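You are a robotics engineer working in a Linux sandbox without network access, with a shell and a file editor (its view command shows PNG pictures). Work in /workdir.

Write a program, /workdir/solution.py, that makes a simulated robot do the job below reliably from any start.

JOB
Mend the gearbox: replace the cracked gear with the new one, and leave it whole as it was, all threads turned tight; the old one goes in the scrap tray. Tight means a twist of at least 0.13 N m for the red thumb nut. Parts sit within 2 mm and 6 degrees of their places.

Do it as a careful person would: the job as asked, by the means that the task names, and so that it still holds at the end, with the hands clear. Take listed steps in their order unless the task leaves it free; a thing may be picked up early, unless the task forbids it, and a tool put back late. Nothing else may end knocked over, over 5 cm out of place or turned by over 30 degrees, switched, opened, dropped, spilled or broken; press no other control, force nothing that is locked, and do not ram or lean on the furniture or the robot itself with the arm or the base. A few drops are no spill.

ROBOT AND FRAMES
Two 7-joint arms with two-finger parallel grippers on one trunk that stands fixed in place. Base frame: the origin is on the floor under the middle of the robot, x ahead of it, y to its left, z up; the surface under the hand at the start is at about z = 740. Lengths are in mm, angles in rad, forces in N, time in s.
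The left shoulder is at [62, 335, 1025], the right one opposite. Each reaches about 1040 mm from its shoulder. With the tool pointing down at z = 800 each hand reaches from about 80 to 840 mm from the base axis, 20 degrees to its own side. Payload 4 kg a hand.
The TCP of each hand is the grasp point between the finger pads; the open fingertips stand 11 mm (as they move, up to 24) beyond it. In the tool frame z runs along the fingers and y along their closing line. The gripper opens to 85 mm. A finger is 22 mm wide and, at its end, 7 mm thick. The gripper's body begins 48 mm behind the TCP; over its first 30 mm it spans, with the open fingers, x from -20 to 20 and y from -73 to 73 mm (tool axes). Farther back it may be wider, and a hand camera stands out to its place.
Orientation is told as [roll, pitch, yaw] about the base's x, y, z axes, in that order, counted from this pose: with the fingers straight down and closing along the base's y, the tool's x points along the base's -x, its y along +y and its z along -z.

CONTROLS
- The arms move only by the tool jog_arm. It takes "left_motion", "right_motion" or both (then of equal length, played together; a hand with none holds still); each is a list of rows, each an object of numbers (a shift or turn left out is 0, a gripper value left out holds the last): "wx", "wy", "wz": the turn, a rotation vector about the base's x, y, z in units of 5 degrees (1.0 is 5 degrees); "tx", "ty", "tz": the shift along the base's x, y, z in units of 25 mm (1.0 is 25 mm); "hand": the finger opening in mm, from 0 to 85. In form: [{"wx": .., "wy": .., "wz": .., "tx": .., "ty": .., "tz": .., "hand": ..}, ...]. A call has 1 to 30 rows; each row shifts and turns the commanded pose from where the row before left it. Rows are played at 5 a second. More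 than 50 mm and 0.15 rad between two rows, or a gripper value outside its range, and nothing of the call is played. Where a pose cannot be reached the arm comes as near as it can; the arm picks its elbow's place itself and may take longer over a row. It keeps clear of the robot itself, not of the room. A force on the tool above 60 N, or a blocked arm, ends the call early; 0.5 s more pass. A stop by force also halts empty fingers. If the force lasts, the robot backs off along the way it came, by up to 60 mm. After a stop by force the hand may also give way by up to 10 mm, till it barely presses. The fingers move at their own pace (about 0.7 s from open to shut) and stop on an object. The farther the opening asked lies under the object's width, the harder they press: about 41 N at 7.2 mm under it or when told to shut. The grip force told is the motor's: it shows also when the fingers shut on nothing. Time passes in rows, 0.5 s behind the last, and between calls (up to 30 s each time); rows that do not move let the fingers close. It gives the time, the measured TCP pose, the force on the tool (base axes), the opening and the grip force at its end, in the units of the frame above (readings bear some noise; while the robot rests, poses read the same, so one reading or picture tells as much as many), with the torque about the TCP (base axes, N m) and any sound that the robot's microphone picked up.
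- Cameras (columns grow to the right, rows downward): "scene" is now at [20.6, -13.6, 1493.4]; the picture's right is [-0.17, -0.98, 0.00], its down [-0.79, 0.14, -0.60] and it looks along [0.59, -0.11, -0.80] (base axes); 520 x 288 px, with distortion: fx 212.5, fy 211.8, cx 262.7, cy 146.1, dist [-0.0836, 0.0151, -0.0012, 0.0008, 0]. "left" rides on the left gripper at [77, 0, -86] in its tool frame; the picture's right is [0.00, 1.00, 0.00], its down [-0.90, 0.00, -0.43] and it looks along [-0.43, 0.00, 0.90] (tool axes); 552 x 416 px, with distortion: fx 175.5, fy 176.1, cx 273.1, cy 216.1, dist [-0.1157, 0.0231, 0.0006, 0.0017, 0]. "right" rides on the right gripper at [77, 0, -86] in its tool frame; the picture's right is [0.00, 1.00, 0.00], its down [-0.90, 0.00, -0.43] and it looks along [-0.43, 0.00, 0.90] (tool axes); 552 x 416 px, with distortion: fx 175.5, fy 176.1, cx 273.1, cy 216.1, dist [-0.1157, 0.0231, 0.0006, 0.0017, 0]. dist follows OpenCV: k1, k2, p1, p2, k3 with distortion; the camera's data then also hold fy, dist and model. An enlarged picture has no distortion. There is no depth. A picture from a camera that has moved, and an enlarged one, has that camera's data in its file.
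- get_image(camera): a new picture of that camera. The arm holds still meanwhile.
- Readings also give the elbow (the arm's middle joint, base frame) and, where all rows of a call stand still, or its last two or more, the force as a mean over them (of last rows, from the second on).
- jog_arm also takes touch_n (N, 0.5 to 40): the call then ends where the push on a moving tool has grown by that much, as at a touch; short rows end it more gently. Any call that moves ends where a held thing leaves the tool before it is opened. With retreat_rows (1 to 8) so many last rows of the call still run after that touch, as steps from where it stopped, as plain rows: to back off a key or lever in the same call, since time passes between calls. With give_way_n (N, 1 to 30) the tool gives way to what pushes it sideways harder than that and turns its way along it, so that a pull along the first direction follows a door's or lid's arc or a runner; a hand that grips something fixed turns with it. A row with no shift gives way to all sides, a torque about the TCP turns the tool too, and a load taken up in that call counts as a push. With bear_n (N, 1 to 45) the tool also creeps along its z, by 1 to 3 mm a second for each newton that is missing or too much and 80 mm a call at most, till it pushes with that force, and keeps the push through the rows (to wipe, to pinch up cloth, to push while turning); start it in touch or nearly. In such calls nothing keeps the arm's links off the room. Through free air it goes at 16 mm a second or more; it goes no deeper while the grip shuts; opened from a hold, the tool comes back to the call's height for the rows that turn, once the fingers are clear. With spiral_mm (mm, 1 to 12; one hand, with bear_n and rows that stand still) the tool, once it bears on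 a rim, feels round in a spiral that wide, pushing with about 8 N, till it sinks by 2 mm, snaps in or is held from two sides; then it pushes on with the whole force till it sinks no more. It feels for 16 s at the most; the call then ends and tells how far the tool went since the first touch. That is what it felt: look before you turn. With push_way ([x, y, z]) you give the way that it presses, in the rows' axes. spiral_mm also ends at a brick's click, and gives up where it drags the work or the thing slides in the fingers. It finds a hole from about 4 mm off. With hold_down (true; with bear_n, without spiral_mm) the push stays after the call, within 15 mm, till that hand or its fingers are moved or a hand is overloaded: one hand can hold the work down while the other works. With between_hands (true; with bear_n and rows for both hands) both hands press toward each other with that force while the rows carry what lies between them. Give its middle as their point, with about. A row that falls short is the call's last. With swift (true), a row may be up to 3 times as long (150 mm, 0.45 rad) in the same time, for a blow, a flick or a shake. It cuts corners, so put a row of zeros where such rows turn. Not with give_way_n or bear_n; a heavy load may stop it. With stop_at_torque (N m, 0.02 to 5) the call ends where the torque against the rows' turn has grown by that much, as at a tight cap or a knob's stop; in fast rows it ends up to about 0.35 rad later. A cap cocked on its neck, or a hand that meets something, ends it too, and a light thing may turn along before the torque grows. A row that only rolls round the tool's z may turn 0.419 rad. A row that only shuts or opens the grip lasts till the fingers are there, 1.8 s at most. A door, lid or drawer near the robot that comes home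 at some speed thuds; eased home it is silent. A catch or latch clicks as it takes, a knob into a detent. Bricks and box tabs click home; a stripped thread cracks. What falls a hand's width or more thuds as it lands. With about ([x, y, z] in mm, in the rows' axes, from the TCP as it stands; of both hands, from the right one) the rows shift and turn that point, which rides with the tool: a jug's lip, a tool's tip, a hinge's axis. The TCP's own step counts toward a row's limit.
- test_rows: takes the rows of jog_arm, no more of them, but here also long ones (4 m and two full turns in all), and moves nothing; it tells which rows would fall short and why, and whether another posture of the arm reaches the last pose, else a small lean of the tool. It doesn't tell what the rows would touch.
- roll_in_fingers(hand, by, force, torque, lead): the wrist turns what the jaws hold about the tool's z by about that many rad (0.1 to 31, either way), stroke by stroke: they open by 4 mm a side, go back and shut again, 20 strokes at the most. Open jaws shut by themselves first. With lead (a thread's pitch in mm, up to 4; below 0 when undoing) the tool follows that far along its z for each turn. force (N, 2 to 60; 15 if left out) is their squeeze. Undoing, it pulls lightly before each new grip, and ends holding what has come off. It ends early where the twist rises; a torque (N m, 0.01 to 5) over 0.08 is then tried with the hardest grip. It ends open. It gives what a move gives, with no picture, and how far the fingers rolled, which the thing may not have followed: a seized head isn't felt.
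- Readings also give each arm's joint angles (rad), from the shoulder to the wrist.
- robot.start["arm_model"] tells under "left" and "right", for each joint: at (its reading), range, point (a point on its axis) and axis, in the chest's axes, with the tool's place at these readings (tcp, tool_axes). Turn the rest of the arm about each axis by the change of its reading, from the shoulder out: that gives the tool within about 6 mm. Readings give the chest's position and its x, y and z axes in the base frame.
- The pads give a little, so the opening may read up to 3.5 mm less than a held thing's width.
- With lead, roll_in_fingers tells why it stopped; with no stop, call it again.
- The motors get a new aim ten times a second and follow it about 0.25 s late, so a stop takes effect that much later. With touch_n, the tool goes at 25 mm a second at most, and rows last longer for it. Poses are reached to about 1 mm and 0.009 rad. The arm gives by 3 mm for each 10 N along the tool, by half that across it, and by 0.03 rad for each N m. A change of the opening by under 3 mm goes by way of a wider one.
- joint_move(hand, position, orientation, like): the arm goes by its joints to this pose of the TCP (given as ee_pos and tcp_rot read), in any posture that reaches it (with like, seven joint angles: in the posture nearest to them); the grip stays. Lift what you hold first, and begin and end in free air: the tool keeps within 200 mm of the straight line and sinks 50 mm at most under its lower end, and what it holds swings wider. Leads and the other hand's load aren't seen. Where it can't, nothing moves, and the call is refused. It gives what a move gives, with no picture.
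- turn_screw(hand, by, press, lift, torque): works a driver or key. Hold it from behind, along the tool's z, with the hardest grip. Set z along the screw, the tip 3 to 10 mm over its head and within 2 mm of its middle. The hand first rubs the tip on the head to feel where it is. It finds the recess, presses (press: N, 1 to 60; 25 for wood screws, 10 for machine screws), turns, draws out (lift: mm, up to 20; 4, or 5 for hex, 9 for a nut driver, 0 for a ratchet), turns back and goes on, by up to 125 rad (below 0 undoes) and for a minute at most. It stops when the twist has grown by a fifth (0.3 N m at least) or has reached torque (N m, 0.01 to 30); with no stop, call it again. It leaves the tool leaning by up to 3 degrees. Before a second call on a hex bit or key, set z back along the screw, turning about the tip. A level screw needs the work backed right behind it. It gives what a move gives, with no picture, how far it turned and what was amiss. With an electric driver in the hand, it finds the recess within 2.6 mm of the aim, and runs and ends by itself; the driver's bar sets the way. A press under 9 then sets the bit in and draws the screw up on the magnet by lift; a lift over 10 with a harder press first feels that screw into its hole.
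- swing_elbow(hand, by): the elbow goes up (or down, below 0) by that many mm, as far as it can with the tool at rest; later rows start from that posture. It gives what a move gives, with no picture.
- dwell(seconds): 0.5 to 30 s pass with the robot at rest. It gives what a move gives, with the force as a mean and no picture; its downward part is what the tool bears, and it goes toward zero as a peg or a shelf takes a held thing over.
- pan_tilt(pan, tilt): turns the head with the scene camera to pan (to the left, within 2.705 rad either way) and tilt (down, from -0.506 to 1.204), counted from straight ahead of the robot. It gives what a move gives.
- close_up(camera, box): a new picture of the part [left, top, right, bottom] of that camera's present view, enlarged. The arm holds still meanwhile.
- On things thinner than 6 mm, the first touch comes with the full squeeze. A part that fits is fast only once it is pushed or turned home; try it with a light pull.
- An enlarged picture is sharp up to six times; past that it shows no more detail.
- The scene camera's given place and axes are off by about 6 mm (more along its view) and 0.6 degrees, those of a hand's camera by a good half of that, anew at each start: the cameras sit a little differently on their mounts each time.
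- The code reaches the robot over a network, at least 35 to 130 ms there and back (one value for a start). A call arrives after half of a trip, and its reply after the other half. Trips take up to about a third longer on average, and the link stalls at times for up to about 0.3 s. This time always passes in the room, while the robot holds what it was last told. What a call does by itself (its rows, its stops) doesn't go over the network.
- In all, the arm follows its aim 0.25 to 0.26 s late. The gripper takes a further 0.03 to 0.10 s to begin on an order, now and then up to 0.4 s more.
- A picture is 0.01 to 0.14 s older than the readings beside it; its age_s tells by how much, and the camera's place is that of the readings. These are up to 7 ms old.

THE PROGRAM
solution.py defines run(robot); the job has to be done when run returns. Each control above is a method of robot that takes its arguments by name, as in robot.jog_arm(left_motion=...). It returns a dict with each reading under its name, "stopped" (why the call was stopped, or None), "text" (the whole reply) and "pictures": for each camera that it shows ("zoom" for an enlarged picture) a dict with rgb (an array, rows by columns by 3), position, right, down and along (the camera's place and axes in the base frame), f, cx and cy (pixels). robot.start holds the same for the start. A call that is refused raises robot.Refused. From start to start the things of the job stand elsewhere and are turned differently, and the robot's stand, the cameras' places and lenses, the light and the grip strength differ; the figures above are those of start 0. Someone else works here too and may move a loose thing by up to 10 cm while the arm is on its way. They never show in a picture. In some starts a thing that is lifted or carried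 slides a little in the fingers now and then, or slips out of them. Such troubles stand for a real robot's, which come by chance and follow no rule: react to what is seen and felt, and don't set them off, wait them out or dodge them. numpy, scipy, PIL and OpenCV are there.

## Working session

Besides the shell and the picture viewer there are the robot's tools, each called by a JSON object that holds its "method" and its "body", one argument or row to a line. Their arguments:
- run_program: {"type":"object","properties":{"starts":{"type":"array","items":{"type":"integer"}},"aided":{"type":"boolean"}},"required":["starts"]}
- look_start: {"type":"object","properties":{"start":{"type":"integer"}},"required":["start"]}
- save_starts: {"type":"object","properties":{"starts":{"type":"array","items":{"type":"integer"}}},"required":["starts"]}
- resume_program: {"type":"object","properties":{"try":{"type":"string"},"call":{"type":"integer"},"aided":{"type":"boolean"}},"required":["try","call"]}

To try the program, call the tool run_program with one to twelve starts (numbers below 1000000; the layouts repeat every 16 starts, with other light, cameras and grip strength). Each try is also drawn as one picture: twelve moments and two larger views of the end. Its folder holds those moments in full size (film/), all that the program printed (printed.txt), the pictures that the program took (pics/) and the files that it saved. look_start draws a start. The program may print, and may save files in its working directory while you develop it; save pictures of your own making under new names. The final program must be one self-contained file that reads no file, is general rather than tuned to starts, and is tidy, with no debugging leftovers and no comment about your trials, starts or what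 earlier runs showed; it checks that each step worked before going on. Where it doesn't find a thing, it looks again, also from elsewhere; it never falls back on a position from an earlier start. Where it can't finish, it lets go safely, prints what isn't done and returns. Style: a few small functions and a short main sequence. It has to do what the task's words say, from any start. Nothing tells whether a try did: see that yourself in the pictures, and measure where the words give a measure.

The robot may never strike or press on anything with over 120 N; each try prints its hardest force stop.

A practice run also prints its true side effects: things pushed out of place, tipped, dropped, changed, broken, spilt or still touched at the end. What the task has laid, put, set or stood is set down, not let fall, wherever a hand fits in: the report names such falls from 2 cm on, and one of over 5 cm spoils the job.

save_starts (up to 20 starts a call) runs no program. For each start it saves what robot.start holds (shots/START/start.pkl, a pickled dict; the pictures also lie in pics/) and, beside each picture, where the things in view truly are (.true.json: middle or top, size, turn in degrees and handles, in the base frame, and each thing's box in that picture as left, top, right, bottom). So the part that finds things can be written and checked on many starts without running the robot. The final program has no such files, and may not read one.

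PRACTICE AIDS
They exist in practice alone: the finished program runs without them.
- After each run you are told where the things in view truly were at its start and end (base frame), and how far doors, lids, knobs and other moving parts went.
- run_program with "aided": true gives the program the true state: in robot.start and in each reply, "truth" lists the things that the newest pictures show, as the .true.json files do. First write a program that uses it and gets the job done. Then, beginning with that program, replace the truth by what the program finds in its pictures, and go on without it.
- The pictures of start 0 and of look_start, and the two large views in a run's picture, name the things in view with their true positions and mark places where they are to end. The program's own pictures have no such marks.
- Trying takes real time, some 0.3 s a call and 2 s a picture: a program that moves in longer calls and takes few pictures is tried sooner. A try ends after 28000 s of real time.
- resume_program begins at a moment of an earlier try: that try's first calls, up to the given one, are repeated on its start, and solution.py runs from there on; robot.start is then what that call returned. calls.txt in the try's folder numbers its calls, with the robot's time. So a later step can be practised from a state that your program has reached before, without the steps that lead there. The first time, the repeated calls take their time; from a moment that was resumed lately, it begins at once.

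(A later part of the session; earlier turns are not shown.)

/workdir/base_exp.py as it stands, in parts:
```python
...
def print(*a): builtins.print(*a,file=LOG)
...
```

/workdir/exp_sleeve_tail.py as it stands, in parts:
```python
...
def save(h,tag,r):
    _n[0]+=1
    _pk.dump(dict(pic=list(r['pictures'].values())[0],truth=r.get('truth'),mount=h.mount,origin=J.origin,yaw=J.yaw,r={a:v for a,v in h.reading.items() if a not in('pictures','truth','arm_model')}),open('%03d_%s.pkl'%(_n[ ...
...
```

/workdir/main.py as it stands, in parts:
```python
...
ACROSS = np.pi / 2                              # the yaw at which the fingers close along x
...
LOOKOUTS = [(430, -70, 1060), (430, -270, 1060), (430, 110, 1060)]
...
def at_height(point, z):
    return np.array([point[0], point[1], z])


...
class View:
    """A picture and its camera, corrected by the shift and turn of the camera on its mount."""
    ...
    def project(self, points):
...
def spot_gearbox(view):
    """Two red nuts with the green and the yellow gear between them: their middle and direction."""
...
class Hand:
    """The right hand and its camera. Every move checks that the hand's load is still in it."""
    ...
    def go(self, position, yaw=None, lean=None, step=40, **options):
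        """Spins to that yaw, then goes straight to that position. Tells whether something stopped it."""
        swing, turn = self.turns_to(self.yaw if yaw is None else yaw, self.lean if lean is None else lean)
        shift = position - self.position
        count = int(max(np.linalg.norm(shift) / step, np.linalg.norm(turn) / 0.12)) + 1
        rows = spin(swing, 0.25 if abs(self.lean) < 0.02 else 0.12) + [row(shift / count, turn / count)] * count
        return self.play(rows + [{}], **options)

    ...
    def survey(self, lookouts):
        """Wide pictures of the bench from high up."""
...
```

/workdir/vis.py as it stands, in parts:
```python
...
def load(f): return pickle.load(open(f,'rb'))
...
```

```bash
cd /workdir && head -c 1500 runs/031_start60/calls.txt; echo; wc -l runs/031_start60/calls.txt; cat dev_tail.py | head -80
```

```text
1 4.4 s jog_arm
2 5.5 s swing_elbow
3 6.7 s jog_arm
4 19.9 s joint_move
5 21.7 s jog_arm
6 21.8 s get_image
7 23.5 s jog_arm
8 23.6 s get_image
9 26.4 s jog_arm
10 26.4 s get_image
11 28.8 s jog_arm
12 28.9 s close_up
13 30.4 s jog_arm
14 30.5 s close_up
15 32.1 s jog_arm
16 32.2 s close_up
17 34.5 s jog_arm
18 34.5 s close_up
19 36.2 s jog_arm
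20 36.3 s close_up
21 38.6 s jog_arm
22 38.7 s close_up
23 40.1 s jog_arm
24 40.2 s close_up
25 43.7 s jog_arm
26 43.8 s close_up
27 45.3 s jog_arm
28 45.4 s close_up
29 48.0 s jog_arm
30 48.0 s close_up
31 50.0 s jog_arm
32 50.0 s close_up
33 52.6 s jog_arm
34 54.7 s jog_arm
35 55.7 s jog_arm
36 58.1 s jog_arm
37 59.0 s jog_arm
38 60.0 s jog_arm
39 61.0 s jog_arm
40 62.5 s jog_arm
41 64.5 s jog_arm
42 68.6 s jog_arm
43 69.3 s jog_arm
44 72.4 s jog_arm
45 76.4 s jog_arm
46 77.2 s jog_arm
47 80.2 s jog_arm
48 84.3 s jog_arm
49 85.1 s jog_arm
50 88.3 s jog_arm
51 92.3 s jog_arm
52 93.1 s jog_arm
53 96.5 s jog_arm
54 100.6 s jog_arm
55 101.4 s jog_arm
56 104.8 s jog_arm
57 108.7 s jog_arm
58 110.2 s jog_arm
59 114.0 s jog_arm
60 117.9 s jog_arm
61 118.7 s jog_arm
62 121.7 s jog_arm
63 125.8 s jog_arm
64 126.5 s jog_arm
65 129.6 s jog_arm
66 133.6 s jog_arm
67 134.4 s jog_arm
68 137.6 s jog_arm
69 141.7 s jog_arm
70 142.4 s jog_arm
71 145.7 s jog_arm
72 149.7 s jog_arm
73 150.5 s jog_arm
74 154.5 s jog_arm
75 158.4 s jog_arm
76 159.1 s jog_arm
77 162.2 s jog_arm
78 166.2 s jog_arm
79 167.0 s jog_arm
80 170.1 s jog_arm
81 174.1 s jog_arm
82
486 runs/031_start60/calls.txt


# ---- development only
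import pickle as _pk, builtins as _b, sys as _sys, time as _time, traceback as _tb
_LOG=open('log.txt','w',buffering=1)
def _log(*a): _b.print(*a,file=_LOG)
def print(*a): _log('PRINT',*a); _b.print(*a)
class _Spy:
    def __init__(s,robot): s.r=robot; s.start=robot.start; s.Refused=robot.Refused; s.n=0; s.c=0; s.last=robot.start
    def __getattr__(s,name):
        def call(**k):
            f=_sys._getframe(1); st=[]
            while f and f.f_code.co_name!='_run':
                if f.f_code.co_name not in('play','attempt','run','<genexpr>'): st.append(f.f_code.co_name)
                if f.f_code.co_name in('take_off','put_on','scrap'): st[-1]=st[-1]+':'+(f.f_locals.get('part') or f.f_locals.get('gear')).name.split()[0]
                f=f.f_back
            st='>'.join(st[::-1])
            r=getattr(s.r,name)(**k); s.c+=1
            if name in('close_up','get_image'):
                s.n+=1; fn='%03d_%s.pkl'%(s.n,st.replace('>','-').replace(':','_'))
                _pk.dump(dict(pic=list(r['pictures'].values())[0],truth=r.get('truth'),mount=_JOB[0].hand.mount,origin=_JOB[0].origin,yaw=_JOB[0].yaw,r={a:v for a,v in s.last.items() if a not in('pictures','truth','arm_model')}),open(fn,'wb'))
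                _log(s.c,'PIC',fn,k.get('box'))
            elif name=='test_rows':
                _log(s.c,'TEST',r['text'][:110].replace('\n',' '))
            else:
                s.last=r; h='right'
                known=('ee_pos','tcp_rot','contact_force','mean force','moment','grip_width','finger_force','joint angles','elbow','chest','head pan','t:','joints allow')
                extra=[l[:130].replace('the force on the tool changed by as much as was asked; the commanded pose now','touch') for l in r['text'].split('\n') if not any(x in l[:32] for x in known)]
                _log(s.c,st,r['t'],r[h+'_ee_pos'],r[h+'_tcp_rot'],'F',r.get(h+'_mean force',r[h+'_contact_force']),'Mz',r[h+'_moment'][2],'w',r[h+'_grip_width'],r[h+'_finger_force'],'j7',r[h+'_joint angles'][6],'j6',r[h+'_joint angles'][5],'el',np.round(r[h+'_elbow']).astype(int).tolist(),extra or '')
            return r
        return call
_JOB=[]
_init=Job.__init__
def _i(s,robot): _JOB.append(s); _init(s,robot)
Job.__init__=_i
def _wrap(cls,name,after):
    f=getattr(cls,name)
    def g(s,*a,**k):
        r=f(s,*a,**k); _log('  #',name,after(s,r,*a)); return r
    g.__name__=name; setattr(cls,name,g)
_wrap(Job,'find_gearbox',lambda s,r:(s.origin.round(2).tolist(),round(s.yaw,4),s.hand.mount.round(4).tolist(),s.new.place.round().tolist(),s.tray.place.round().tolist()))
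_wrap(Job,'close_in',lambda s,r,p,g:(p.name,r,p.place.round(1).tolist(),round(p.angle,3),p.toppled))
_wrap(Job,'peek',lambda s,r,p:(p.name,r,p.place.round(1).tolist()))
_wrap(Job,'choose',lambda s,r,p,o:(p.name,s.local(r[0]).round().tolist(),np.round(r[1:],2).tolist(),'crowd',round(crowding(s.obstacles(p),p,*r)/60,1)))
_main=run
def _run(robot):
    try: _main(_Spy(robot))
    except Exception: _log(_tb.format_exc()); raise
    finally: _log('cpu',_time.process_time())
run=_run
```

```bash
cd /workdir && for s in 60 67 68; do tail -1 runs/031_start$s/calls.txt; done
cat > probe_tail.py <<'EOF'


def run(robot):
    from PIL import Image
    hand = Hand(robot)
    view = View(robot.get_image(camera='right')['pictures']['right'], hand.mount)
    found = spot_gearbox(view)
    if not found:
        found = next(filter(None, map(spot_gearbox, hand.survey(LOOKOUTS[::-1]))))
    middle, axis = found
    print('middle', middle, axis)
    hand.go(np.array([middle[0] - 120, middle[1] + 60, 900.0]), ACROSS, 0.0)
    hand.go(np.array([middle[0] - 120, middle[1] + 60, 830.0]), ACROSS, 0.0, touch_n=4)
    whole = robot.get_image(camera='right')['pictures']['right']
    target = at_height(middle, 815.0)
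    px = View(whole, hand.mount).project(target)
    box = np.clip([px - [70, 110], px + [70, 110]], 0, [552, 416]).astype(int).ravel().tolist()
    Image.fromarray(robot.close_up(camera='right', box=box)['pictures']['zoom']['rgb']).save('side.png')
EOF
cat main.py probe_tail.py > solution.py
```

```text
486 1062.0 s jog_arm
501 1027.6 s jog_arm
475 1034.2 s jog_arm
```

{"method": "resume_program", "body": {
  "try": "031_start67",
  "call": 501
}}

```text
start 67: the program ran to its end; ended at 1033 s after 5 calls; force stops 0; side effects: none; picture: runs/032_start67/film.png
truly, at the start (base frame, mm): white gear middle [484.0, -26.0, 799.0], turned -90.0 degrees; new gear middle [408.0, -56.0, 749.0], turned -11.0 degrees; green gear middle [484.0, -103.0, 808.0], turned -90.0 degrees; bridge bar middle [484.0, -60.0, 826.0], turned -90.0 degrees; red thumb nut middle [484.0, 42.0, 836.0], turned -90.0 degrees; red thumb nut middle [484.0, -162.0, 836.0], turned -90.0 degrees; cracked gear middle [484.0, -64.0, 794.0], turned -90.0 degrees; scrap tray top [323.0, -337.0, 744.0], turned -56.0 degrees; motor pinion middle [484.0, 12.0, 781.0], turned to 0.0 degrees (shut 0.0, open 360.0); scrap tray middle [323.0, -337.0, 754.0], turned -56.0 degrees; gearbox leaflet middle [765.0, -173.0, 873.0], turned -87.0 degrees
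truly, at the end (base frame, mm): white gear middle [484.0, -26.0, 800.0], turned -87.0 degrees; new gear middle [484.0, -64.0, 794.0], turned -39.0 degrees; green gear middle [484.0, -103.0, 808.0], turned -84.0 degrees; brass sleeve middle [484.0, -65.0, 812.0], turned -94.0 degrees; bridge bar middle [484.0, -60.0, 826.0], turned -90.0 degrees; red thumb nut middle [484.0, 42.0, 836.0], turned -42.0 degrees; red thumb nut middle [484.0, -162.0, 836.0], turned 40.0 degrees; cracked gear middle [322.0, -337.0, 753.0], turned -90.0 degrees; scrap tray top [323.0, -337.0, 744.0], turned -56.0 degrees; motor pinion middle [484.0, 12.0, 781.0], turned to -2.3 degrees (shut 0.0, open 360.0); scrap tray middle [323.0, -337.0, 754.0], turned -56.0 degrees; black lead middle [342.0, 412.0, 743.0]; black plug middle [450.0, 457.0, 745.0], turned -90.0 degrees; black plug middle [450.0, 367.0, 745.0], turned -90.0 degrees; blue plug middle [450.0, 527.0, 745.0], turned -90.0 degrees; motor stand middle [599.0, 447.0, 806.0], turned -90.0 degrees
truly, parts that move: motor pinion turns from 0 (shut) to 360 (open) degrees: 0 at the start, -2.3 to 0 on the way, -2.3 at the end
middle [482.95783133 -61.89558233 838.        ] [-0.00132509  0.99999912  0.        ]
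```

View /workdir/runs/032_start67/side.png

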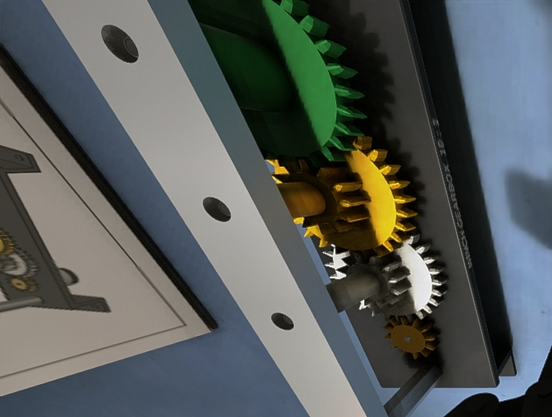

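```bash
cd /workdir && cp main.py solution.py && cmp solution.py runs/031_start60/solution.py && echo restored && cat runs/031_start60/pics/316_zoom.json; echo; for s in 60 61 62; do ls runs/031_start$s/pics/*.png | sed 's/.*\///' | tr '\n' ' '; echo; done
python3 - <<'EOF'
from PIL import Image, ImageDraw
W=Image.new('RGB',(4*531,3*400))
for i,s in enumerate(range(60,72)):
    im=Image.open(f'/workdir/runs/031_start{s}/film.png').crop((694,600,1225,1000))
    ImageDraw.Draw(im).text((5,385),str(s),fill='white')
    W.paste(im,((i%4)*531,(i//4)*400))
W.save('/workdir/ends031.png')
EOF
```

```text
restored
{"position": [452.1, 14.5, 975.2], "right": [-1.0, 0.0013, 0.0011], "down": [0.0017, 0.9014, 0.4331], "along": [-0.0004, 0.4331, -0.9014], "f": 504.2, "cx": 287.3, "cy": 477.7, "age_s": 0.102}
000_left.png 000_right.png 000_scene.png 008_right.png 010_right.png 013_right.png 015_zoom.png 017_zoom.png 020_zoom.png 022_zoom.png 024_zoom.png 027_zoom.png 029_zoom.png 032_zoom.png 034_zoom.png 036_zoom.png 039_zoom.png 246_zoom.png 262_zoom.png 264_zoom.png 266_zoom.png 290_zoom.png 316_zoom.png 341_zoom.png 367_zoom.png 436_zoom.png 479_zoom.png 
000_left.png 000_right.png 000_scene.png 008_right.png 010_right.png 013_right.png 015_zoom.png 017_zoom.png 020_zoom.png 022_zoom.png 024_zoom.png 027_zoom.png 029_zoom.png 031_zoom.png 034_zoom.png 036_zoom.png 039_zoom.png 248_zoom.png 268_zoom.png 270_zoom.png 272_zoom.png 284_zoom.png 286_zoom.png 308_zoom.png 332_zoom.png 352_zoom.png 376_zoom.png 400_zoom.png 468_zoom.png 
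000_left.png 000_right.png 000_scene.png 008_right.png 010_right.png 013_right.png 015_zoom.png 017_zoom.png 020_zoom.png 022_zoom.png 024_zoom.png 027_zoom.png 029_zoom.png 032_zoom.png 034_zoom.png 036_zoom.png 039_zoom.png 245_zoom.png 261_zoom.png 263_zoom.png 266_zoom.png 290_zoom.png 317_zoom.png 340_zoom.png 360_zoom.png 428_zoom.png 
```

View /workdir/ends031.png

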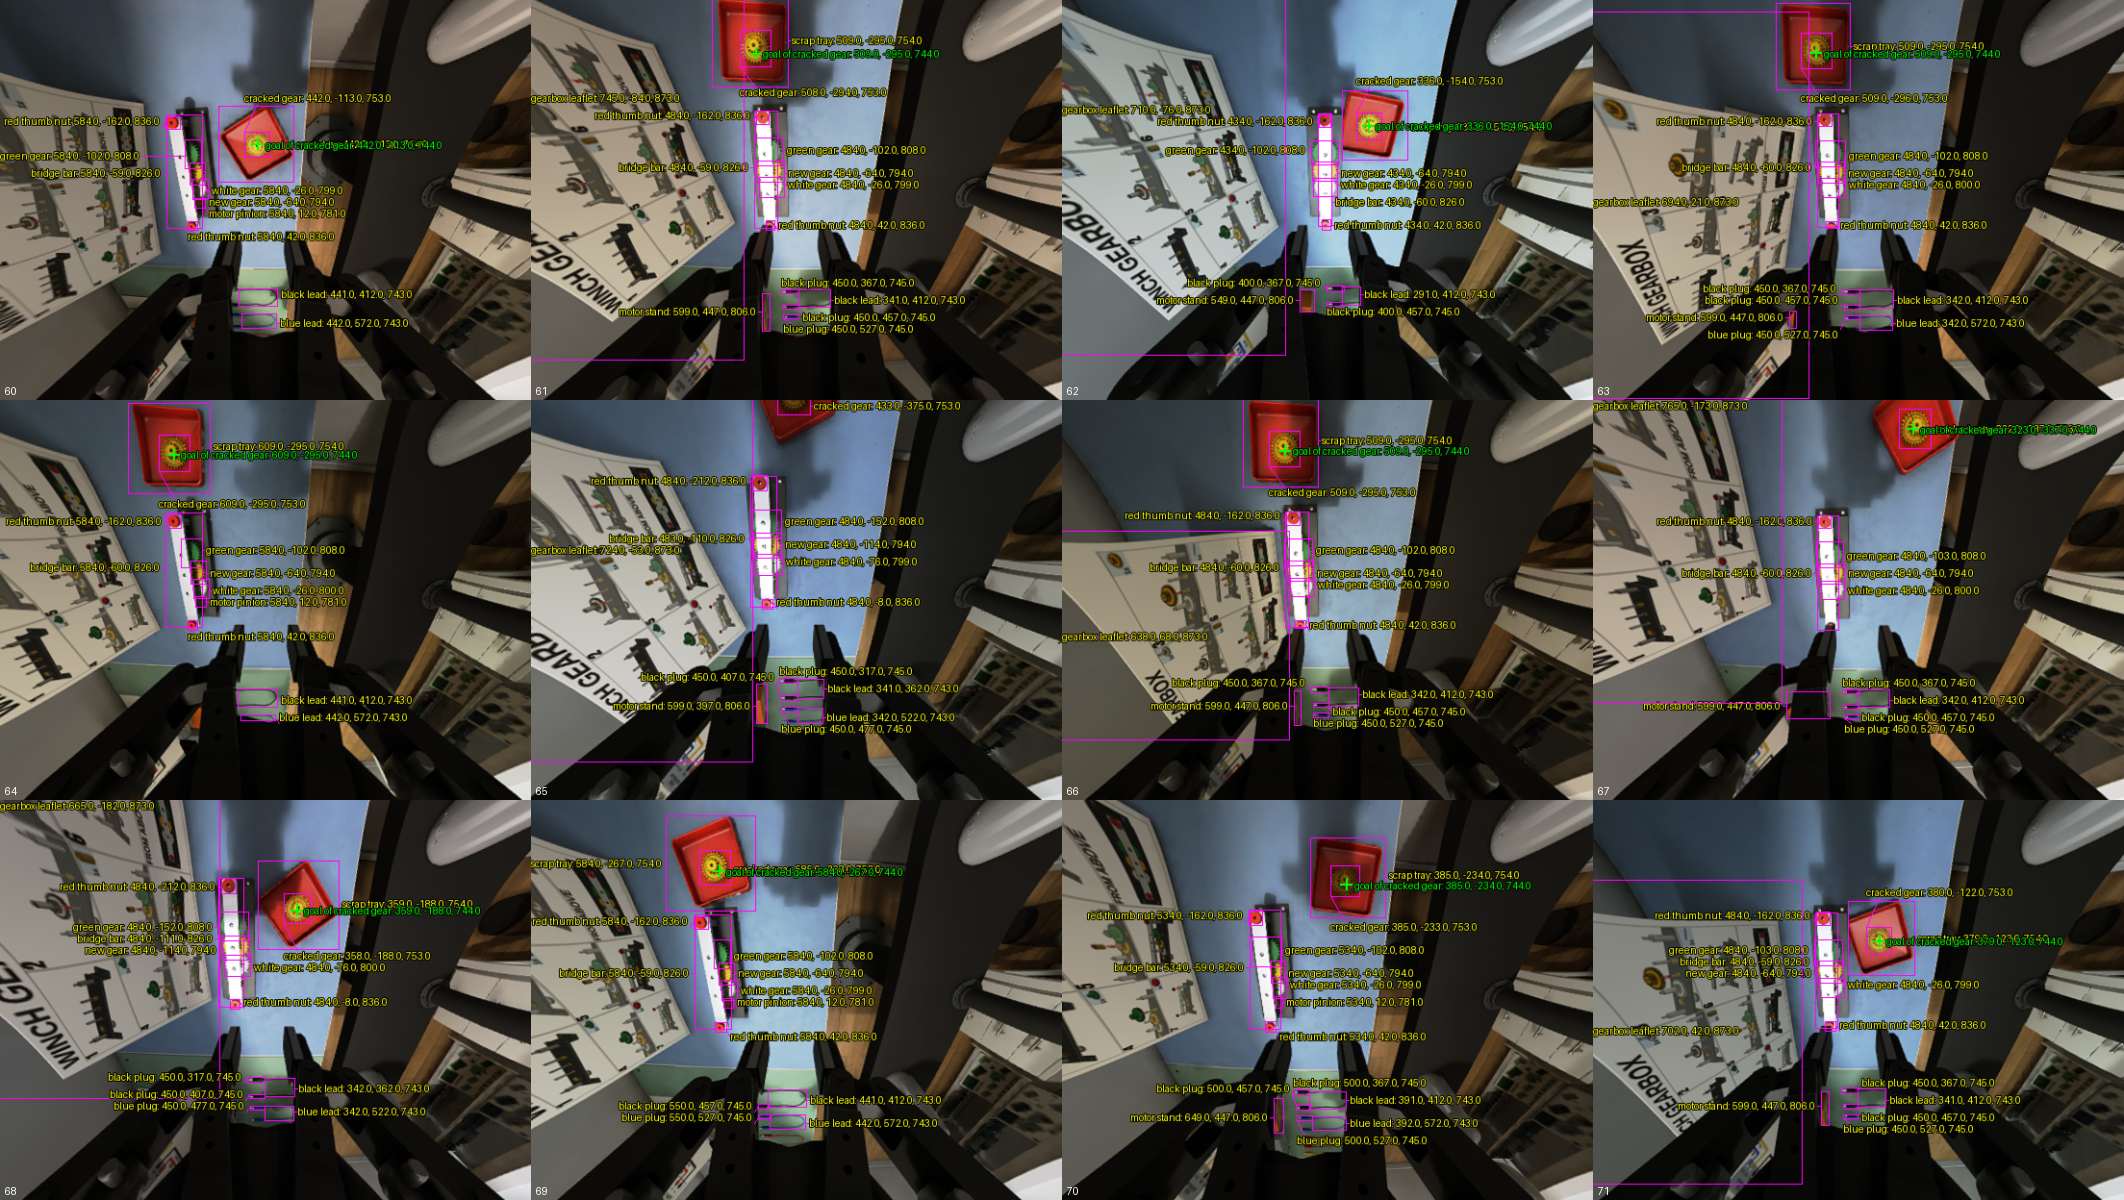

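```bash
cd /workdir && python3 - <<'EOF'
import json,glob,numpy as np
from PIL import Image, ImageDraw
seat={60:(584,-64),61:(484,-64),62:(434,-64),63:(484,-64),64:(584,-64),65:(484,-114),66:(484,-64),67:(484,-64),68:(484,-114),69:(584,-64),70:(534,-64),71:(484,-64)}
W=Image.new('RGB',(4*360,3*360))
for i,s in enumerate(seat):
    fs=sorted(glob.glob(f'runs/031_start{s}/pics/*_zoom.json'))[11:]
    js=[(f,json.load(open(f))) for f in fs]
    js=[(f,j) for f,j in js if j['position'][2]>1005]
    f,j=js[-1]
    p=np.array([*seat[s],812.])-j['position']
    z=p@j['along'];u=j['f']*(p@j['right'])/z+j['cx'];v=j['f']*(p@j['down'])/z+j['cy']
    im=Image.open(f[:-4]+'png');print(s,f,im.size,round(u),round(v))
    c=im.crop((int(u-90),int(v-90),int(u+90),int(v+90))).resize((360,360),Image.LANCZOS)
    ImageDraw.Draw(c).text((5,5),str(s),fill='white')
    W.paste(c,((i%4)*360,(i//4)*360))
W.save('sleeves031.png')
EOF
```

```text
60 runs/031_start60/pics/341_zoom.json (552, 417) -108 -66
61 runs/031_start61/pics/376_zoom.json (552, 417) 150 255
62 runs/031_start62/pics/340_zoom.json (552, 417) -46 197
63 runs/031_start63/pics/329_zoom.json (552, 417) 143 251
64 runs/031_start64/pics/330_zoom.json (552, 417) -38 168
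65 runs/031_start65/pics/342_zoom.json (552, 417) -73 49
66 runs/031_start66/pics/335_zoom.json (552, 417) 145 252
67 runs/031_start67/pics/366_zoom.json (552, 417) -33 165
68 runs/031_start68/pics/364_zoom.json (552, 417) 91 -52
69 runs/031_start69/pics/347_zoom.json (552, 417) 150 226
70 runs/031_start70/pics/340_zoom.json (552, 417) 164 253
71 runs/031_start71/pics/338_zoom.json (552, 417) 96 -53
```

View /workdir/sleeves031.png

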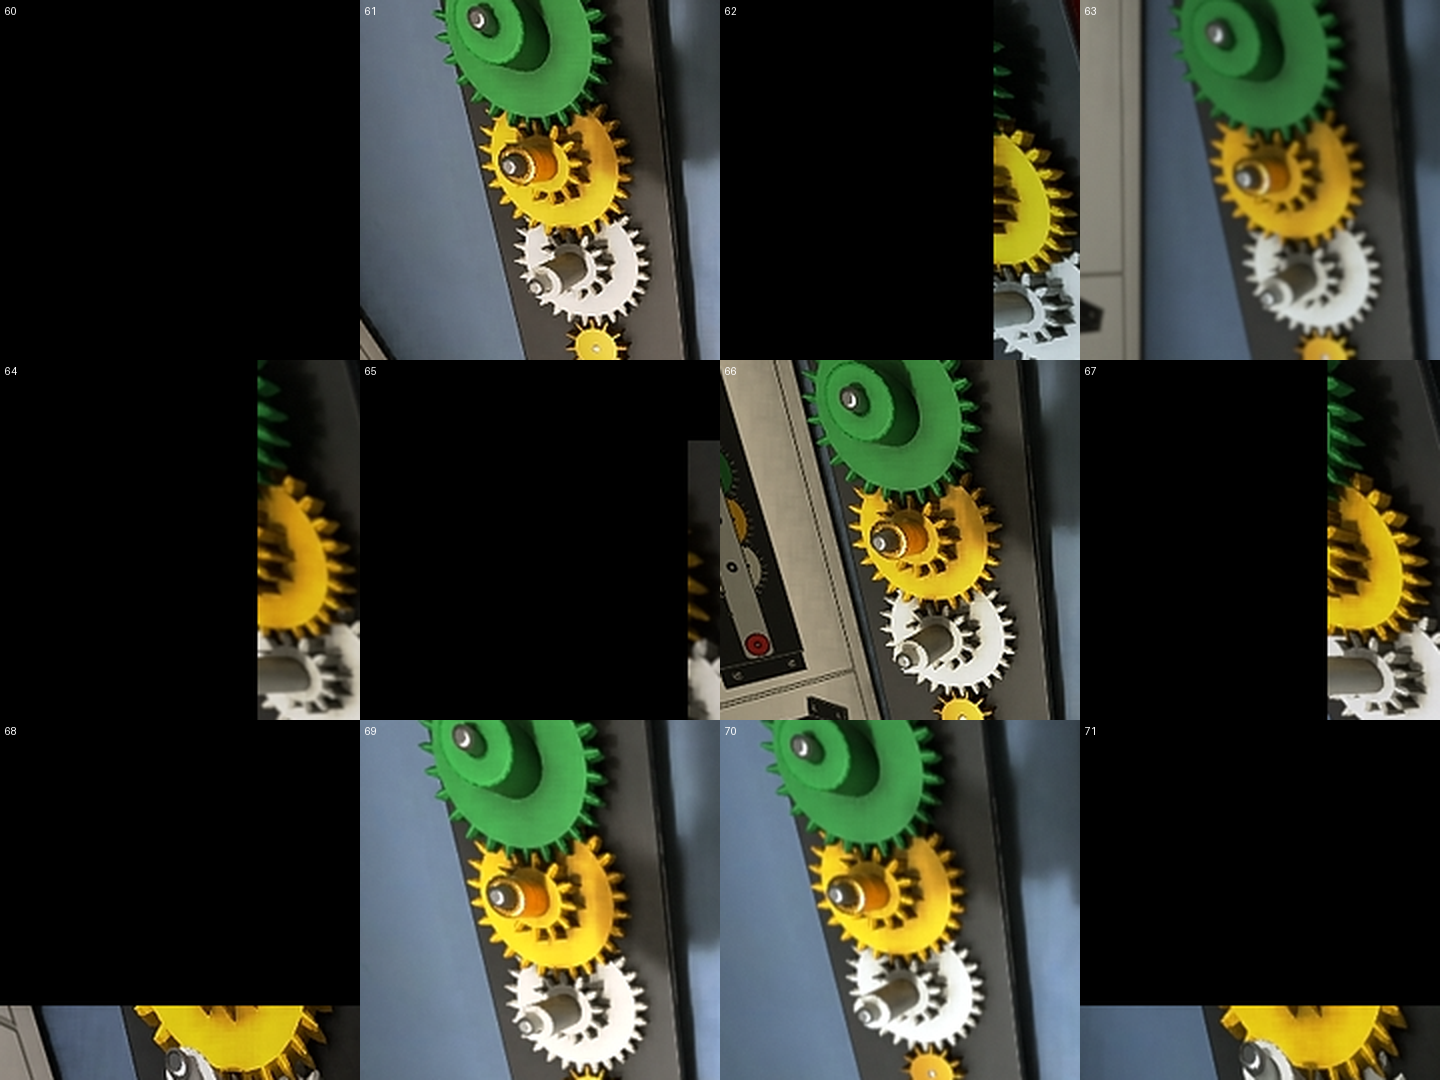

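```bash
cd /workdir && for s in 60 62 64 65 68 71; do echo -n "$s: "; tail -1 runs/031_start$s/calls.txt; done; cat main.py probe_tail.py > solution.py
```

```text
60: 486 1062.0 s jog_arm
62: 438 991.2 s jog_arm
64: 428 982.3 s jog_arm
65: 443 974.9 s jog_arm
68: 475 1034.2 s jog_arm
71: 435 982.6 s jog_arm
```

{"method": "resume_program", "body": {
  "try": "031_start60",
  "call": 486
}}

```text
start 60: the program ran to its end; ended at 1068 s after 5 calls; force stops 0; side effects: none; picture: runs/033_start60/film.png
truly, at the start (base frame, mm): white gear middle [584.0, -26.0, 799.0], turned -90.0 degrees; new gear middle [491.0, -319.0, 749.0], turned -99.0 degrees; green gear middle [584.0, -102.0, 808.0], turned -90.0 degrees; bridge bar middle [584.0, -60.0, 826.0], turned -90.0 degrees; red thumb nut middle [584.0, 42.0, 836.0], turned -90.0 degrees; red thumb nut middle [584.0, -162.0, 836.0], turned -90.0 degrees; cracked gear middle [584.0, -64.0, 794.0], turned -90.0 degrees; scrap tray top [442.0, -113.0, 744.0], turned 30.0 degrees; motor pinion middle [584.0, 12.0, 781.0], turned to 0.0 degrees (shut 0.0, open 360.0); scrap tray middle [442.0, -113.0, 754.0], turned 30.0 degrees; black plug middle [550.0, 367.0, 745.0], turned -90.0 degrees; black lead middle [441.0, 412.0, 743.0]
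truly, at the end (base frame, mm): white gear middle [584.0, -26.0, 799.0], turned -88.0 degrees; new gear middle [584.0, -64.0, 794.0], turned -89.0 degrees; green gear middle [584.0, -102.0, 808.0], turned -64.0 degrees; brass sleeve middle [584.0, -64.0, 812.0], turned -94.0 degrees; bridge bar middle [584.0, -59.0, 826.0], turned -90.0 degrees; red thumb nut middle [584.0, 42.0, 836.0], turned -92.0 degrees; red thumb nut middle [584.0, -162.0, 836.0], turned -59.0 degrees; cracked gear middle [442.0, -113.0, 753.0], turned -89.0 degrees; scrap tray top [442.0, -113.0, 744.0], turned 30.0 degrees; motor pinion middle [584.0, 12.0, 781.0], turned to -1.1 degrees (shut 0.0, open 360.0); scrap tray middle [442.0, -113.0, 754.0], turned 30.0 degrees; gearbox leaflet middle [819.0, -17.0, 873.0], turned -99.0 degrees; black lead middle [441.0, 412.0, 743.0]; black plug middle [550.0, 367.0, 745.0], turned -90.0 degrees; black plug middle [550.0, 457.0, 745.0], turned -90.0 degrees; blue lead middle [442.0, 572.0, 743.0]
truly, parts that move: motor pinion turns from 0 (shut) to 360 (open) degrees: 0 at the start, -1.1 to 0 on the way, -1.1 at the end
middle [587.20564771 -57.50312704 838.        ] [0.00109059 0.99999941 0.        ]
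```

{"method": "resume_program", "body": {
  "try": "031_start62",
  "call": 438
}}

```text
start 62: the program crashed; ended at 1001 s after 7 calls; force stops 0; side effects: none; picture: runs/034_start62/film.png
truly, at the start (base frame, mm): white gear middle [434.0, -26.0, 799.0], turned -90.0 degrees; new gear middle [313.0, -371.0, 749.0], turned -142.0 degrees; green gear middle [434.0, -102.0, 808.0], turned -90.0 degrees; bridge bar middle [434.0, -60.0, 826.0], turned -90.0 degrees; red thumb nut middle [434.0, 42.0, 836.0], turned -90.0 degrees; red thumb nut middle [434.0, -162.0, 836.0], turned -90.0 degrees; cracked gear middle [434.0, -64.0, 794.0], turned -90.0 degrees; scrap tray top [336.0, -154.0, 744.0], turned -99.0 degrees; motor pinion middle [434.0, 12.0, 781.0], turned to 0.0 degrees (shut 0.0, open 360.0); gearbox leaflet middle [710.0, -76.0, 873.0], turned -76.0 degrees; black plug middle [400.0, 367.0, 745.0], turned -90.0 degrees; scrap tray middle [336.0, -154.0, 754.0], turned -99.0 degrees
truly, at the end (base frame, mm): white gear middle [434.0, -26.0, 799.0], turned -90.0 degrees; new gear middle [434.0, -64.0, 794.0], turned -132.0 degrees; green gear middle [434.0, -102.0, 808.0], turned -86.0 degrees; bridge bar middle [434.0, -60.0, 826.0], turned -90.0 degrees; red thumb nut middle [434.0, 42.0, 836.0], turned -47.0 degrees; red thumb nut middle [434.0, -162.0, 836.0], turned -53.0 degrees; cracked gear middle [336.0, -154.0, 753.0], turned -91.0 degrees; scrap tray top [336.0, -154.0, 744.0], turned -99.0 degrees; motor pinion middle [434.0, 12.0, 781.0], turned to 0.0 degrees (shut 0.0, open 360.0); scrap tray middle [336.0, -154.0, 754.0], turned -99.0 degrees; gearbox leaflet middle [710.0, -76.0, 873.0],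 turned -76.0 degrees; black plug middle [400.0, 457.0, 745.0], turned -90.0 degrees; black plug middle [400.0, 367.0, 745.0], turned -90.0 degrees; motor stand middle [549.0, 447.0, 806.0], turned -90.0 degrees; black lead middle [291.0, 412.0, 743.0]; blue plug middle [400.0, 527.0, 745.0], turned -90.0 degrees
truly, parts that move: motor pinion turns from 0 (shut) to 360 (open) degrees: 0 at the start, 0 to 0 on the way, 0 at the end
Traceback (most recent call last):
  File "solution.py", line 941, in run
    found = next(filter(None, map(spot_gearbox, hand.survey(LOOKOUTS[::-1]))))
StopIteration
```

{"method": "resume_program", "body": {
  "try": "031_start64",
  "call": 428
}}

```text
start 64: the program ran to its end; ended at 988 s after 5 calls; force stops 0; side effects: none; picture: runs/035_start64/film.png
truly, at the start (base frame, mm): white gear middle [584.0, -26.0, 799.0], turned -90.0 degrees; new gear middle [476.0, -207.0, 749.0], turned 113.0 degrees; green gear middle [584.0, -102.0, 808.0], turned -90.0 degrees; bridge bar middle [584.0, -60.0, 826.0], turned -90.0 degrees; red thumb nut middle [584.0, 42.0, 836.0], turned -90.0 degrees; red thumb nut middle [584.0, -162.0, 836.0], turned -90.0 degrees; cracked gear middle [584.0, -64.0, 794.0], turned -90.0 degrees; scrap tray top [609.0, -295.0, 744.0], turned -94.0 degrees; motor pinion middle [584.0, 12.0, 781.0], turned to 0.0 degrees (shut 0.0, open 360.0); scrap tray middle [609.0, -295.0, 754.0], turned -94.0 degrees
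truly, at the end (base frame, mm): white gear middle [584.0, -26.0, 800.0], turned -93.0 degrees; new gear middle [584.0, -64.0, 794.0], turned 108.0 degrees; green gear middle [584.0, -102.0, 808.0], turned -86.0 degrees; brass sleeve middle [584.0, -64.0, 812.0], turned -90.0 degrees; bridge bar middle [584.0, -60.0, 826.0], turned -90.0 degrees; red thumb nut middle [584.0, 42.0, 836.0], turned -35.0 degrees; red thumb nut middle [584.0, -162.0, 836.0], turned -61.0 degrees; cracked gear middle [609.0, -295.0, 753.0], turned -90.0 degrees; scrap tray top [609.0, -295.0, 744.0], turned -94.0 degrees; motor pinion middle [584.0, 12.0, 781.0], turned to 4.0 degrees (shut 0.0, open 360.0); scrap tray middle [609.0, -295.0, 754.0], turned -94.0 degrees; black lead middle [441.0, 412.0, 743.0]; black plug middle [550.0, 367.0, 745.0], turned -90.0 degrees; gearbox leaflet middle [869.0, -71.0, 873.0], turned -78.0 degrees; blue lead middle [442.0, 572.0, 743.0]; black plug middle [550.0, 457.0, 745.0], turned -90.0 degrees
truly, parts that move: motor pinion turns from 0 (shut) to 360 (open) degrees: 0 at the start, 0 to 4 on the way, 4 at the end
middle [581.27212447 -60.62243151 838.        ] [0.00548725 0.99998494 0.        ]
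```

{"method": "resume_program", "body": {
  "try": "031_start65",
  "call": 443
}}

```text
start 65: the program ran to its end; ended at 981 s after 5 calls; force stops 0; side effects: none; picture: runs/036_start65/film.png
truly, at the start (base frame, mm): white gear middle [484.0, -76.0, 799.0], turned -90.0 degrees; new gear middle [351.0, -194.0, 749.0], turned 71.0 degrees; green gear middle [484.0, -152.0, 808.0], turned -90.0 degrees; bridge bar middle [484.0, -110.0, 826.0], turned -90.0 degrees; red thumb nut middle [484.0, -8.0, 836.0], turned -90.0 degrees; red thumb nut middle [484.0, -212.0, 836.0], turned -90.0 degrees; cracked gear middle [484.0, -114.0, 794.0], turned -90.0 degrees; scrap tray top [433.0, -376.0, 744.0], turned -65.0 degrees; motor pinion middle [484.0, -38.0, 781.0], turned to 0.0 degrees (shut 0.0, open 360.0); gearbox leaflet middle [724.0, -53.0, 873.0], turned -70.0 degrees; scrap tray middle [433.0, -376.0, 754.0], turned -65.0 degrees
truly, at the end (base frame, mm): white gear middle [484.0, -76.0, 799.0], turned -84.0 degrees; new gear middle [484.0, -114.0, 794.0], turned 74.0 degrees; green gear middle [484.0, -152.0, 808.0], turned -84.0 degrees; brass sleeve middle [484.0, -114.0, 812.0], turned -84.0 degrees; bridge bar middle [483.0, -110.0, 826.0], turned -90.0 degrees; red thumb nut middle [484.0, -8.0, 836.0], turned -51.0 degrees; red thumb nut middle [484.0, -212.0, 836.0], turned -63.0 degrees; cracked gear middle [433.0, -375.0, 753.0], turned -90.0 degrees; scrap tray top [433.0, -376.0, 744.0], turned -65.0 degrees; motor pinion middle [484.0, -38.0, 781.0], turned to -8.7 degrees (shut 0.0, open 360.0); scrap tray middle [433.0, -376.0, 754.0], turned -65.0 degrees; gearbox leaflet middle [724.0, -53.0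, 873.0], turned -70.0 degrees; black plug middle [450.0, 407.0, 745.0], turned -90.0 degrees; black lead middle [341.0, 362.0, 743.0]; blue plug middle [450.0, 477.0, 745.0], turned -90.0 degrees; black plug middle [450.0, 317.0, 745.0], turned -90.0 degrees
truly, parts that move: motor pinion turns from 0 (shut) to 360 (open) degrees: 0 at the start, -8.7 to 0 on the way, -8.7 at the end
middle [ 487.98222227 -115.26622271  838.        ] [-0.00112535  0.99999937  0.        ]
```

{"method": "resume_program", "body": {
  "try": "031_start68",
  "call": 475
}}

```text
start 68: the program ran to its end; ended at 1040 s after 5 calls; force stops 0; side effects: none; picture: runs/037_start68/film.png
truly, at the start (base frame, mm): white gear middle [484.0, -76.0, 799.0], turned -90.0 degrees; new gear middle [285.0, -353.0, 749.0], turned -80.0 degrees; green gear middle [484.0, -153.0, 808.0], turned -90.0 degrees; bridge bar middle [484.0, -110.0, 826.0], turned -90.0 degrees; red thumb nut middle [484.0, -8.0, 836.0], turned -90.0 degrees; red thumb nut middle [484.0, -212.0, 836.0], turned -90.0 degrees; cracked gear middle [484.0, -114.0, 794.0], turned -90.0 degrees; scrap tray top [359.0, -188.0, 744.0], turned -53.0 degrees; gearbox leaflet middle [665.0, -182.0, 873.0], turned -88.0 degrees; motor pinion middle [484.0, -38.0, 781.0], turned to 0.0 degrees (shut 0.0, open 360.0); scrap tray middle [359.0, -188.0, 754.0], turned -53.0 degrees; black plug middle [450.0, 317.0, 745.0], turned -90.0 degrees
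truly, at the end (base frame, mm): white gear middle [484.0, -76.0, 800.0], turned -88.0 degrees; new gear middle [484.0, -114.0, 794.0], turned -24.0 degrees; green gear middle [484.0, -152.0, 808.0], turned -91.0 degrees; brass sleeve middle [484.0, -114.0, 812.0], turned -90.0 degrees; bridge bar middle [484.0, -111.0, 826.0], turned -90.0 degrees; red thumb nut middle [484.0, -8.0, 836.0], turned -14.0 degrees; red thumb nut middle [484.0, -212.0, 836.0], turned -62.0 degrees; cracked gear middle [358.0, -188.0, 753.0], turned -90.0 degrees; scrap tray top [359.0, -188.0, 744.0], turned -53.0 degrees; motor pinion middle [484.0, -38.0, 781.0], turned to -1.4 degrees (shut 0.0, open 360.0); scrap tray middle [359.0, -188.0, 754.0], turned -53.0 degrees; gearbox leaflet middle [665.0, -182.0, 873.0], turned -88.0 degrees; black plug middle [450.0, 407.0, 745.0], turned -90.0 degrees; black lead middle [342.0, 362.0, 743.0]; blue plug middle [450.0, 477.0, 745.0], turned -90.0 degrees; black plug middle [450.0, 317.0, 745.0], turned -90.0 degrees
truly, parts that move: motor pinion turns from 0 (shut) to 360 (open) degrees: 0 at the start, -1.4 to 0 on the way, -1.4 at the end
middle [ 486.32661751 -113.32639223  838.        ] [0.00256979 0.9999967  0.        ]
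```

{"method": "resume_program", "body": {
  "try": "031_start71",
  "call": 435
}}

```text
start 71: the program ran to its end; ended at 988 s after 5 calls; force stops 0; side effects: none; picture: runs/038_start71/film.png
truly, at the start (base frame, mm): white gear middle [484.0, -26.0, 799.0], turned -90.0 degrees; new gear middle [442.0, -345.0, 749.0], turned -67.0 degrees; green gear middle [484.0, -102.0, 808.0], turned -90.0 degrees; bridge bar middle [484.0, -60.0, 826.0], turned -90.0 degrees; red thumb nut middle [484.0, 42.0, 836.0], turned -90.0 degrees; red thumb nut middle [484.0, -162.0, 836.0], turned -90.0 degrees; cracked gear middle [484.0, -64.0, 794.0], turned -90.0 degrees; scrap tray top [379.0, -123.0, 744.0], turned -160.0 degrees; motor pinion middle [484.0, 12.0, 781.0], turned to 0.0 degrees (shut 0.0, open 360.0); scrap tray middle [379.0, -123.0, 754.0], turned -160.0 degrees; gearbox leaflet middle [702.0, 42.0, 873.0], turned -91.0 degrees
truly, at the end (base frame, mm): white gear middle [484.0, -26.0, 799.0], turned -92.0 degrees; new gear middle [484.0, -64.0, 794.0], turned -73.0 degrees; green gear middle [484.0, -103.0, 808.0], turned -86.0 degrees; brass sleeve middle [484.0, -64.0, 812.0], turned -90.0 degrees; bridge bar middle [484.0, -59.0, 826.0], turned -90.0 degrees; red thumb nut middle [484.0, 42.0, 836.0], turned -46.0 degrees; red thumb nut middle [484.0, -162.0, 836.0], turned -122.0 degrees; cracked gear middle [380.0, -122.0, 753.0], turned -89.0 degrees; scrap tray top [379.0, -123.0, 744.0], turned -160.0 degrees; motor pinion middle [484.0, 12.0, 781.0], turned to 0.8 degrees (shut 0.0, open 360.0); scrap tray middle [379.0, -123.0, 754.0], turned -160.0 degrees; gearbox leaflet middle [702.0, 42.0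, 873.0], turned -91.0 degrees; black lead middle [341.0, 412.0, 743.0]; black plug middle [450.0, 457.0, 745.0], turned -90.0 degrees; black plug middle [450.0, 367.0, 745.0], turned -90.0 degrees; blue plug middle [450.0, 527.0, 745.0], turned -90.0 degrees
truly, parts that move: motor pinion turns from 0 (shut) to 360 (open) degrees: 0 at the start, 0 to 0.8 on the way, 0.8 at the end
middle [486.64641087 -61.70543515 838.        ] [0.00196709 0.99999807 0.        ]
```

```bash
cd /workdir && cp main.py solution.py && ls runs/034_start62/pics && cat runs/034_start62/pics/*right.json | head -c 2500; echo; ls; ls shots | wc -l
python3 - <<'EOF'
import glob
from PIL import Image
fs=[f for f in sorted(glob.glob('/workdir/runs/034_start62/pics/*right.png'))][-4:]+sorted(glob.glob('/workdir/runs/031_start62/pics/*right.png'))[1:3]
W=Image.new('RGB',(3*552,2*416))
for i,f in enumerate(fs): print(f); W.paste(Image.open(f),((i%3)*552,(i//3)*416))
W.save('/workdir/v62.png')
EOF
```

```text
495_right.json
495_right.png
497_right.json
497_right.png
499_right.json
499_right.png
501_right.json
501_right.png
{"position": [430.8, -147.4, 1148.4], "right": [-1.0, 0.0042, -0.0013], "down": [0.0033, 0.9014, 0.433], "along": [0.0029, 0.433, -0.9014], "f": 175.5, "cx": 273.1, "cy": 216.1, "fy": 176.1, "dist": [-0.1157, 0.0231, 0.0006, 0.0017, 0], "model": "radial", "age_s": 0.047}{"position": [429.5, 33.7, 1145.6], "right": [-1.0, 0.0031, 0.001], "down": [0.0033, 0.9058, 0.4237], "along": [0.0005, 0.4237, -0.9058], "f": 175.5, "cx": 273.1, "cy": 216.1, "fy": 176.1, "dist": [-0.1157, 0.0231, 0.0006, 0.0017, 0], "model": "radial", "age_s": 0.036}{"position": [429.9, -346.7, 1145.4], "right": [-1.0, -0.0, 0.0007], "down": [0.0002, 0.9031, 0.4293], "along": [-0.0006, 0.4293, -0.9031], "f":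 175.5, "cx": 273.1, "cy": 216.1, "fy": 176.1, "dist": [-0.1157, 0.0231, 0.0006, 0.0017, 0], "model": "radial", "age_s": 0.02}{"position": [432.6, -147.6, 1151.3], "right": [-1.0, -0.0057, -0.0007], "down": [-0.0054, 0.9021, 0.4316], "along": [-0.0017, 0.4316, -0.9021], "f": 175.5, "cx": 273.1, "cy": 216.1, "fy": 176.1, "dist": [-0.1157, 0.0231, 0.0006, 0.0017, 0], "model": "radial", "age_s": 0.032}
all_scene.png
an.py
arm.pkl
base_exp.py
build.sh
ctx.sh
dev_tail.py
e7.py
e8.py
e9.py
ed.py
el.py
ends031.png
exp_deck_tail.py
exp_elbow_tail.py
exp_full.py
exp_nut_tail.py
exp_reach_tail.py
exp_settle_tail.py
exp_sleeve_tail.py
exp_slip.py
f.sh
flip_tail.py
g.sh
gs.py
inj.py
inj2.py
inj_tail.py
m1.png
m2.png
m3.png
main.py
main_v1.py
main_v2.py
main_v3.py
main_v4.py
main_v5.py
main_v5b.py
main_v6.py
main_v7.py
main_v8.py
main_v9.py
mont.py
mounts.pkl
mv.py
ortho.py
pics
pl.py
pm.py
pr.py
probe_tail.py
rk.py
runs
scan_tail.py
shots
sleeves031.png
solution.py
start0
summ.py
t1.py
t10.py
t11.py
t12.py
t13.py
t14.py
t15.py
t16.py
t17.py
t18.py
t19.py
t2.py
t20.py
t21.py
t3.py
t4.py
t5.py
t6.py
t7.py
t8.py
t9.py
th.py
tl.py
v2.py
vis.py
16
/workdir/runs/034_start62/pics/495_right.png
/workdir/runs/034_start62/pics/497_right.png
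/workdir/runs/034_start62/pics/499_right.png
/workdir/runs/034_start62/pics/501_right.png
/workdir/runs/031_start62/pics/008_right.png
/workdir/runs/031_start62/pics/010_right.png
```

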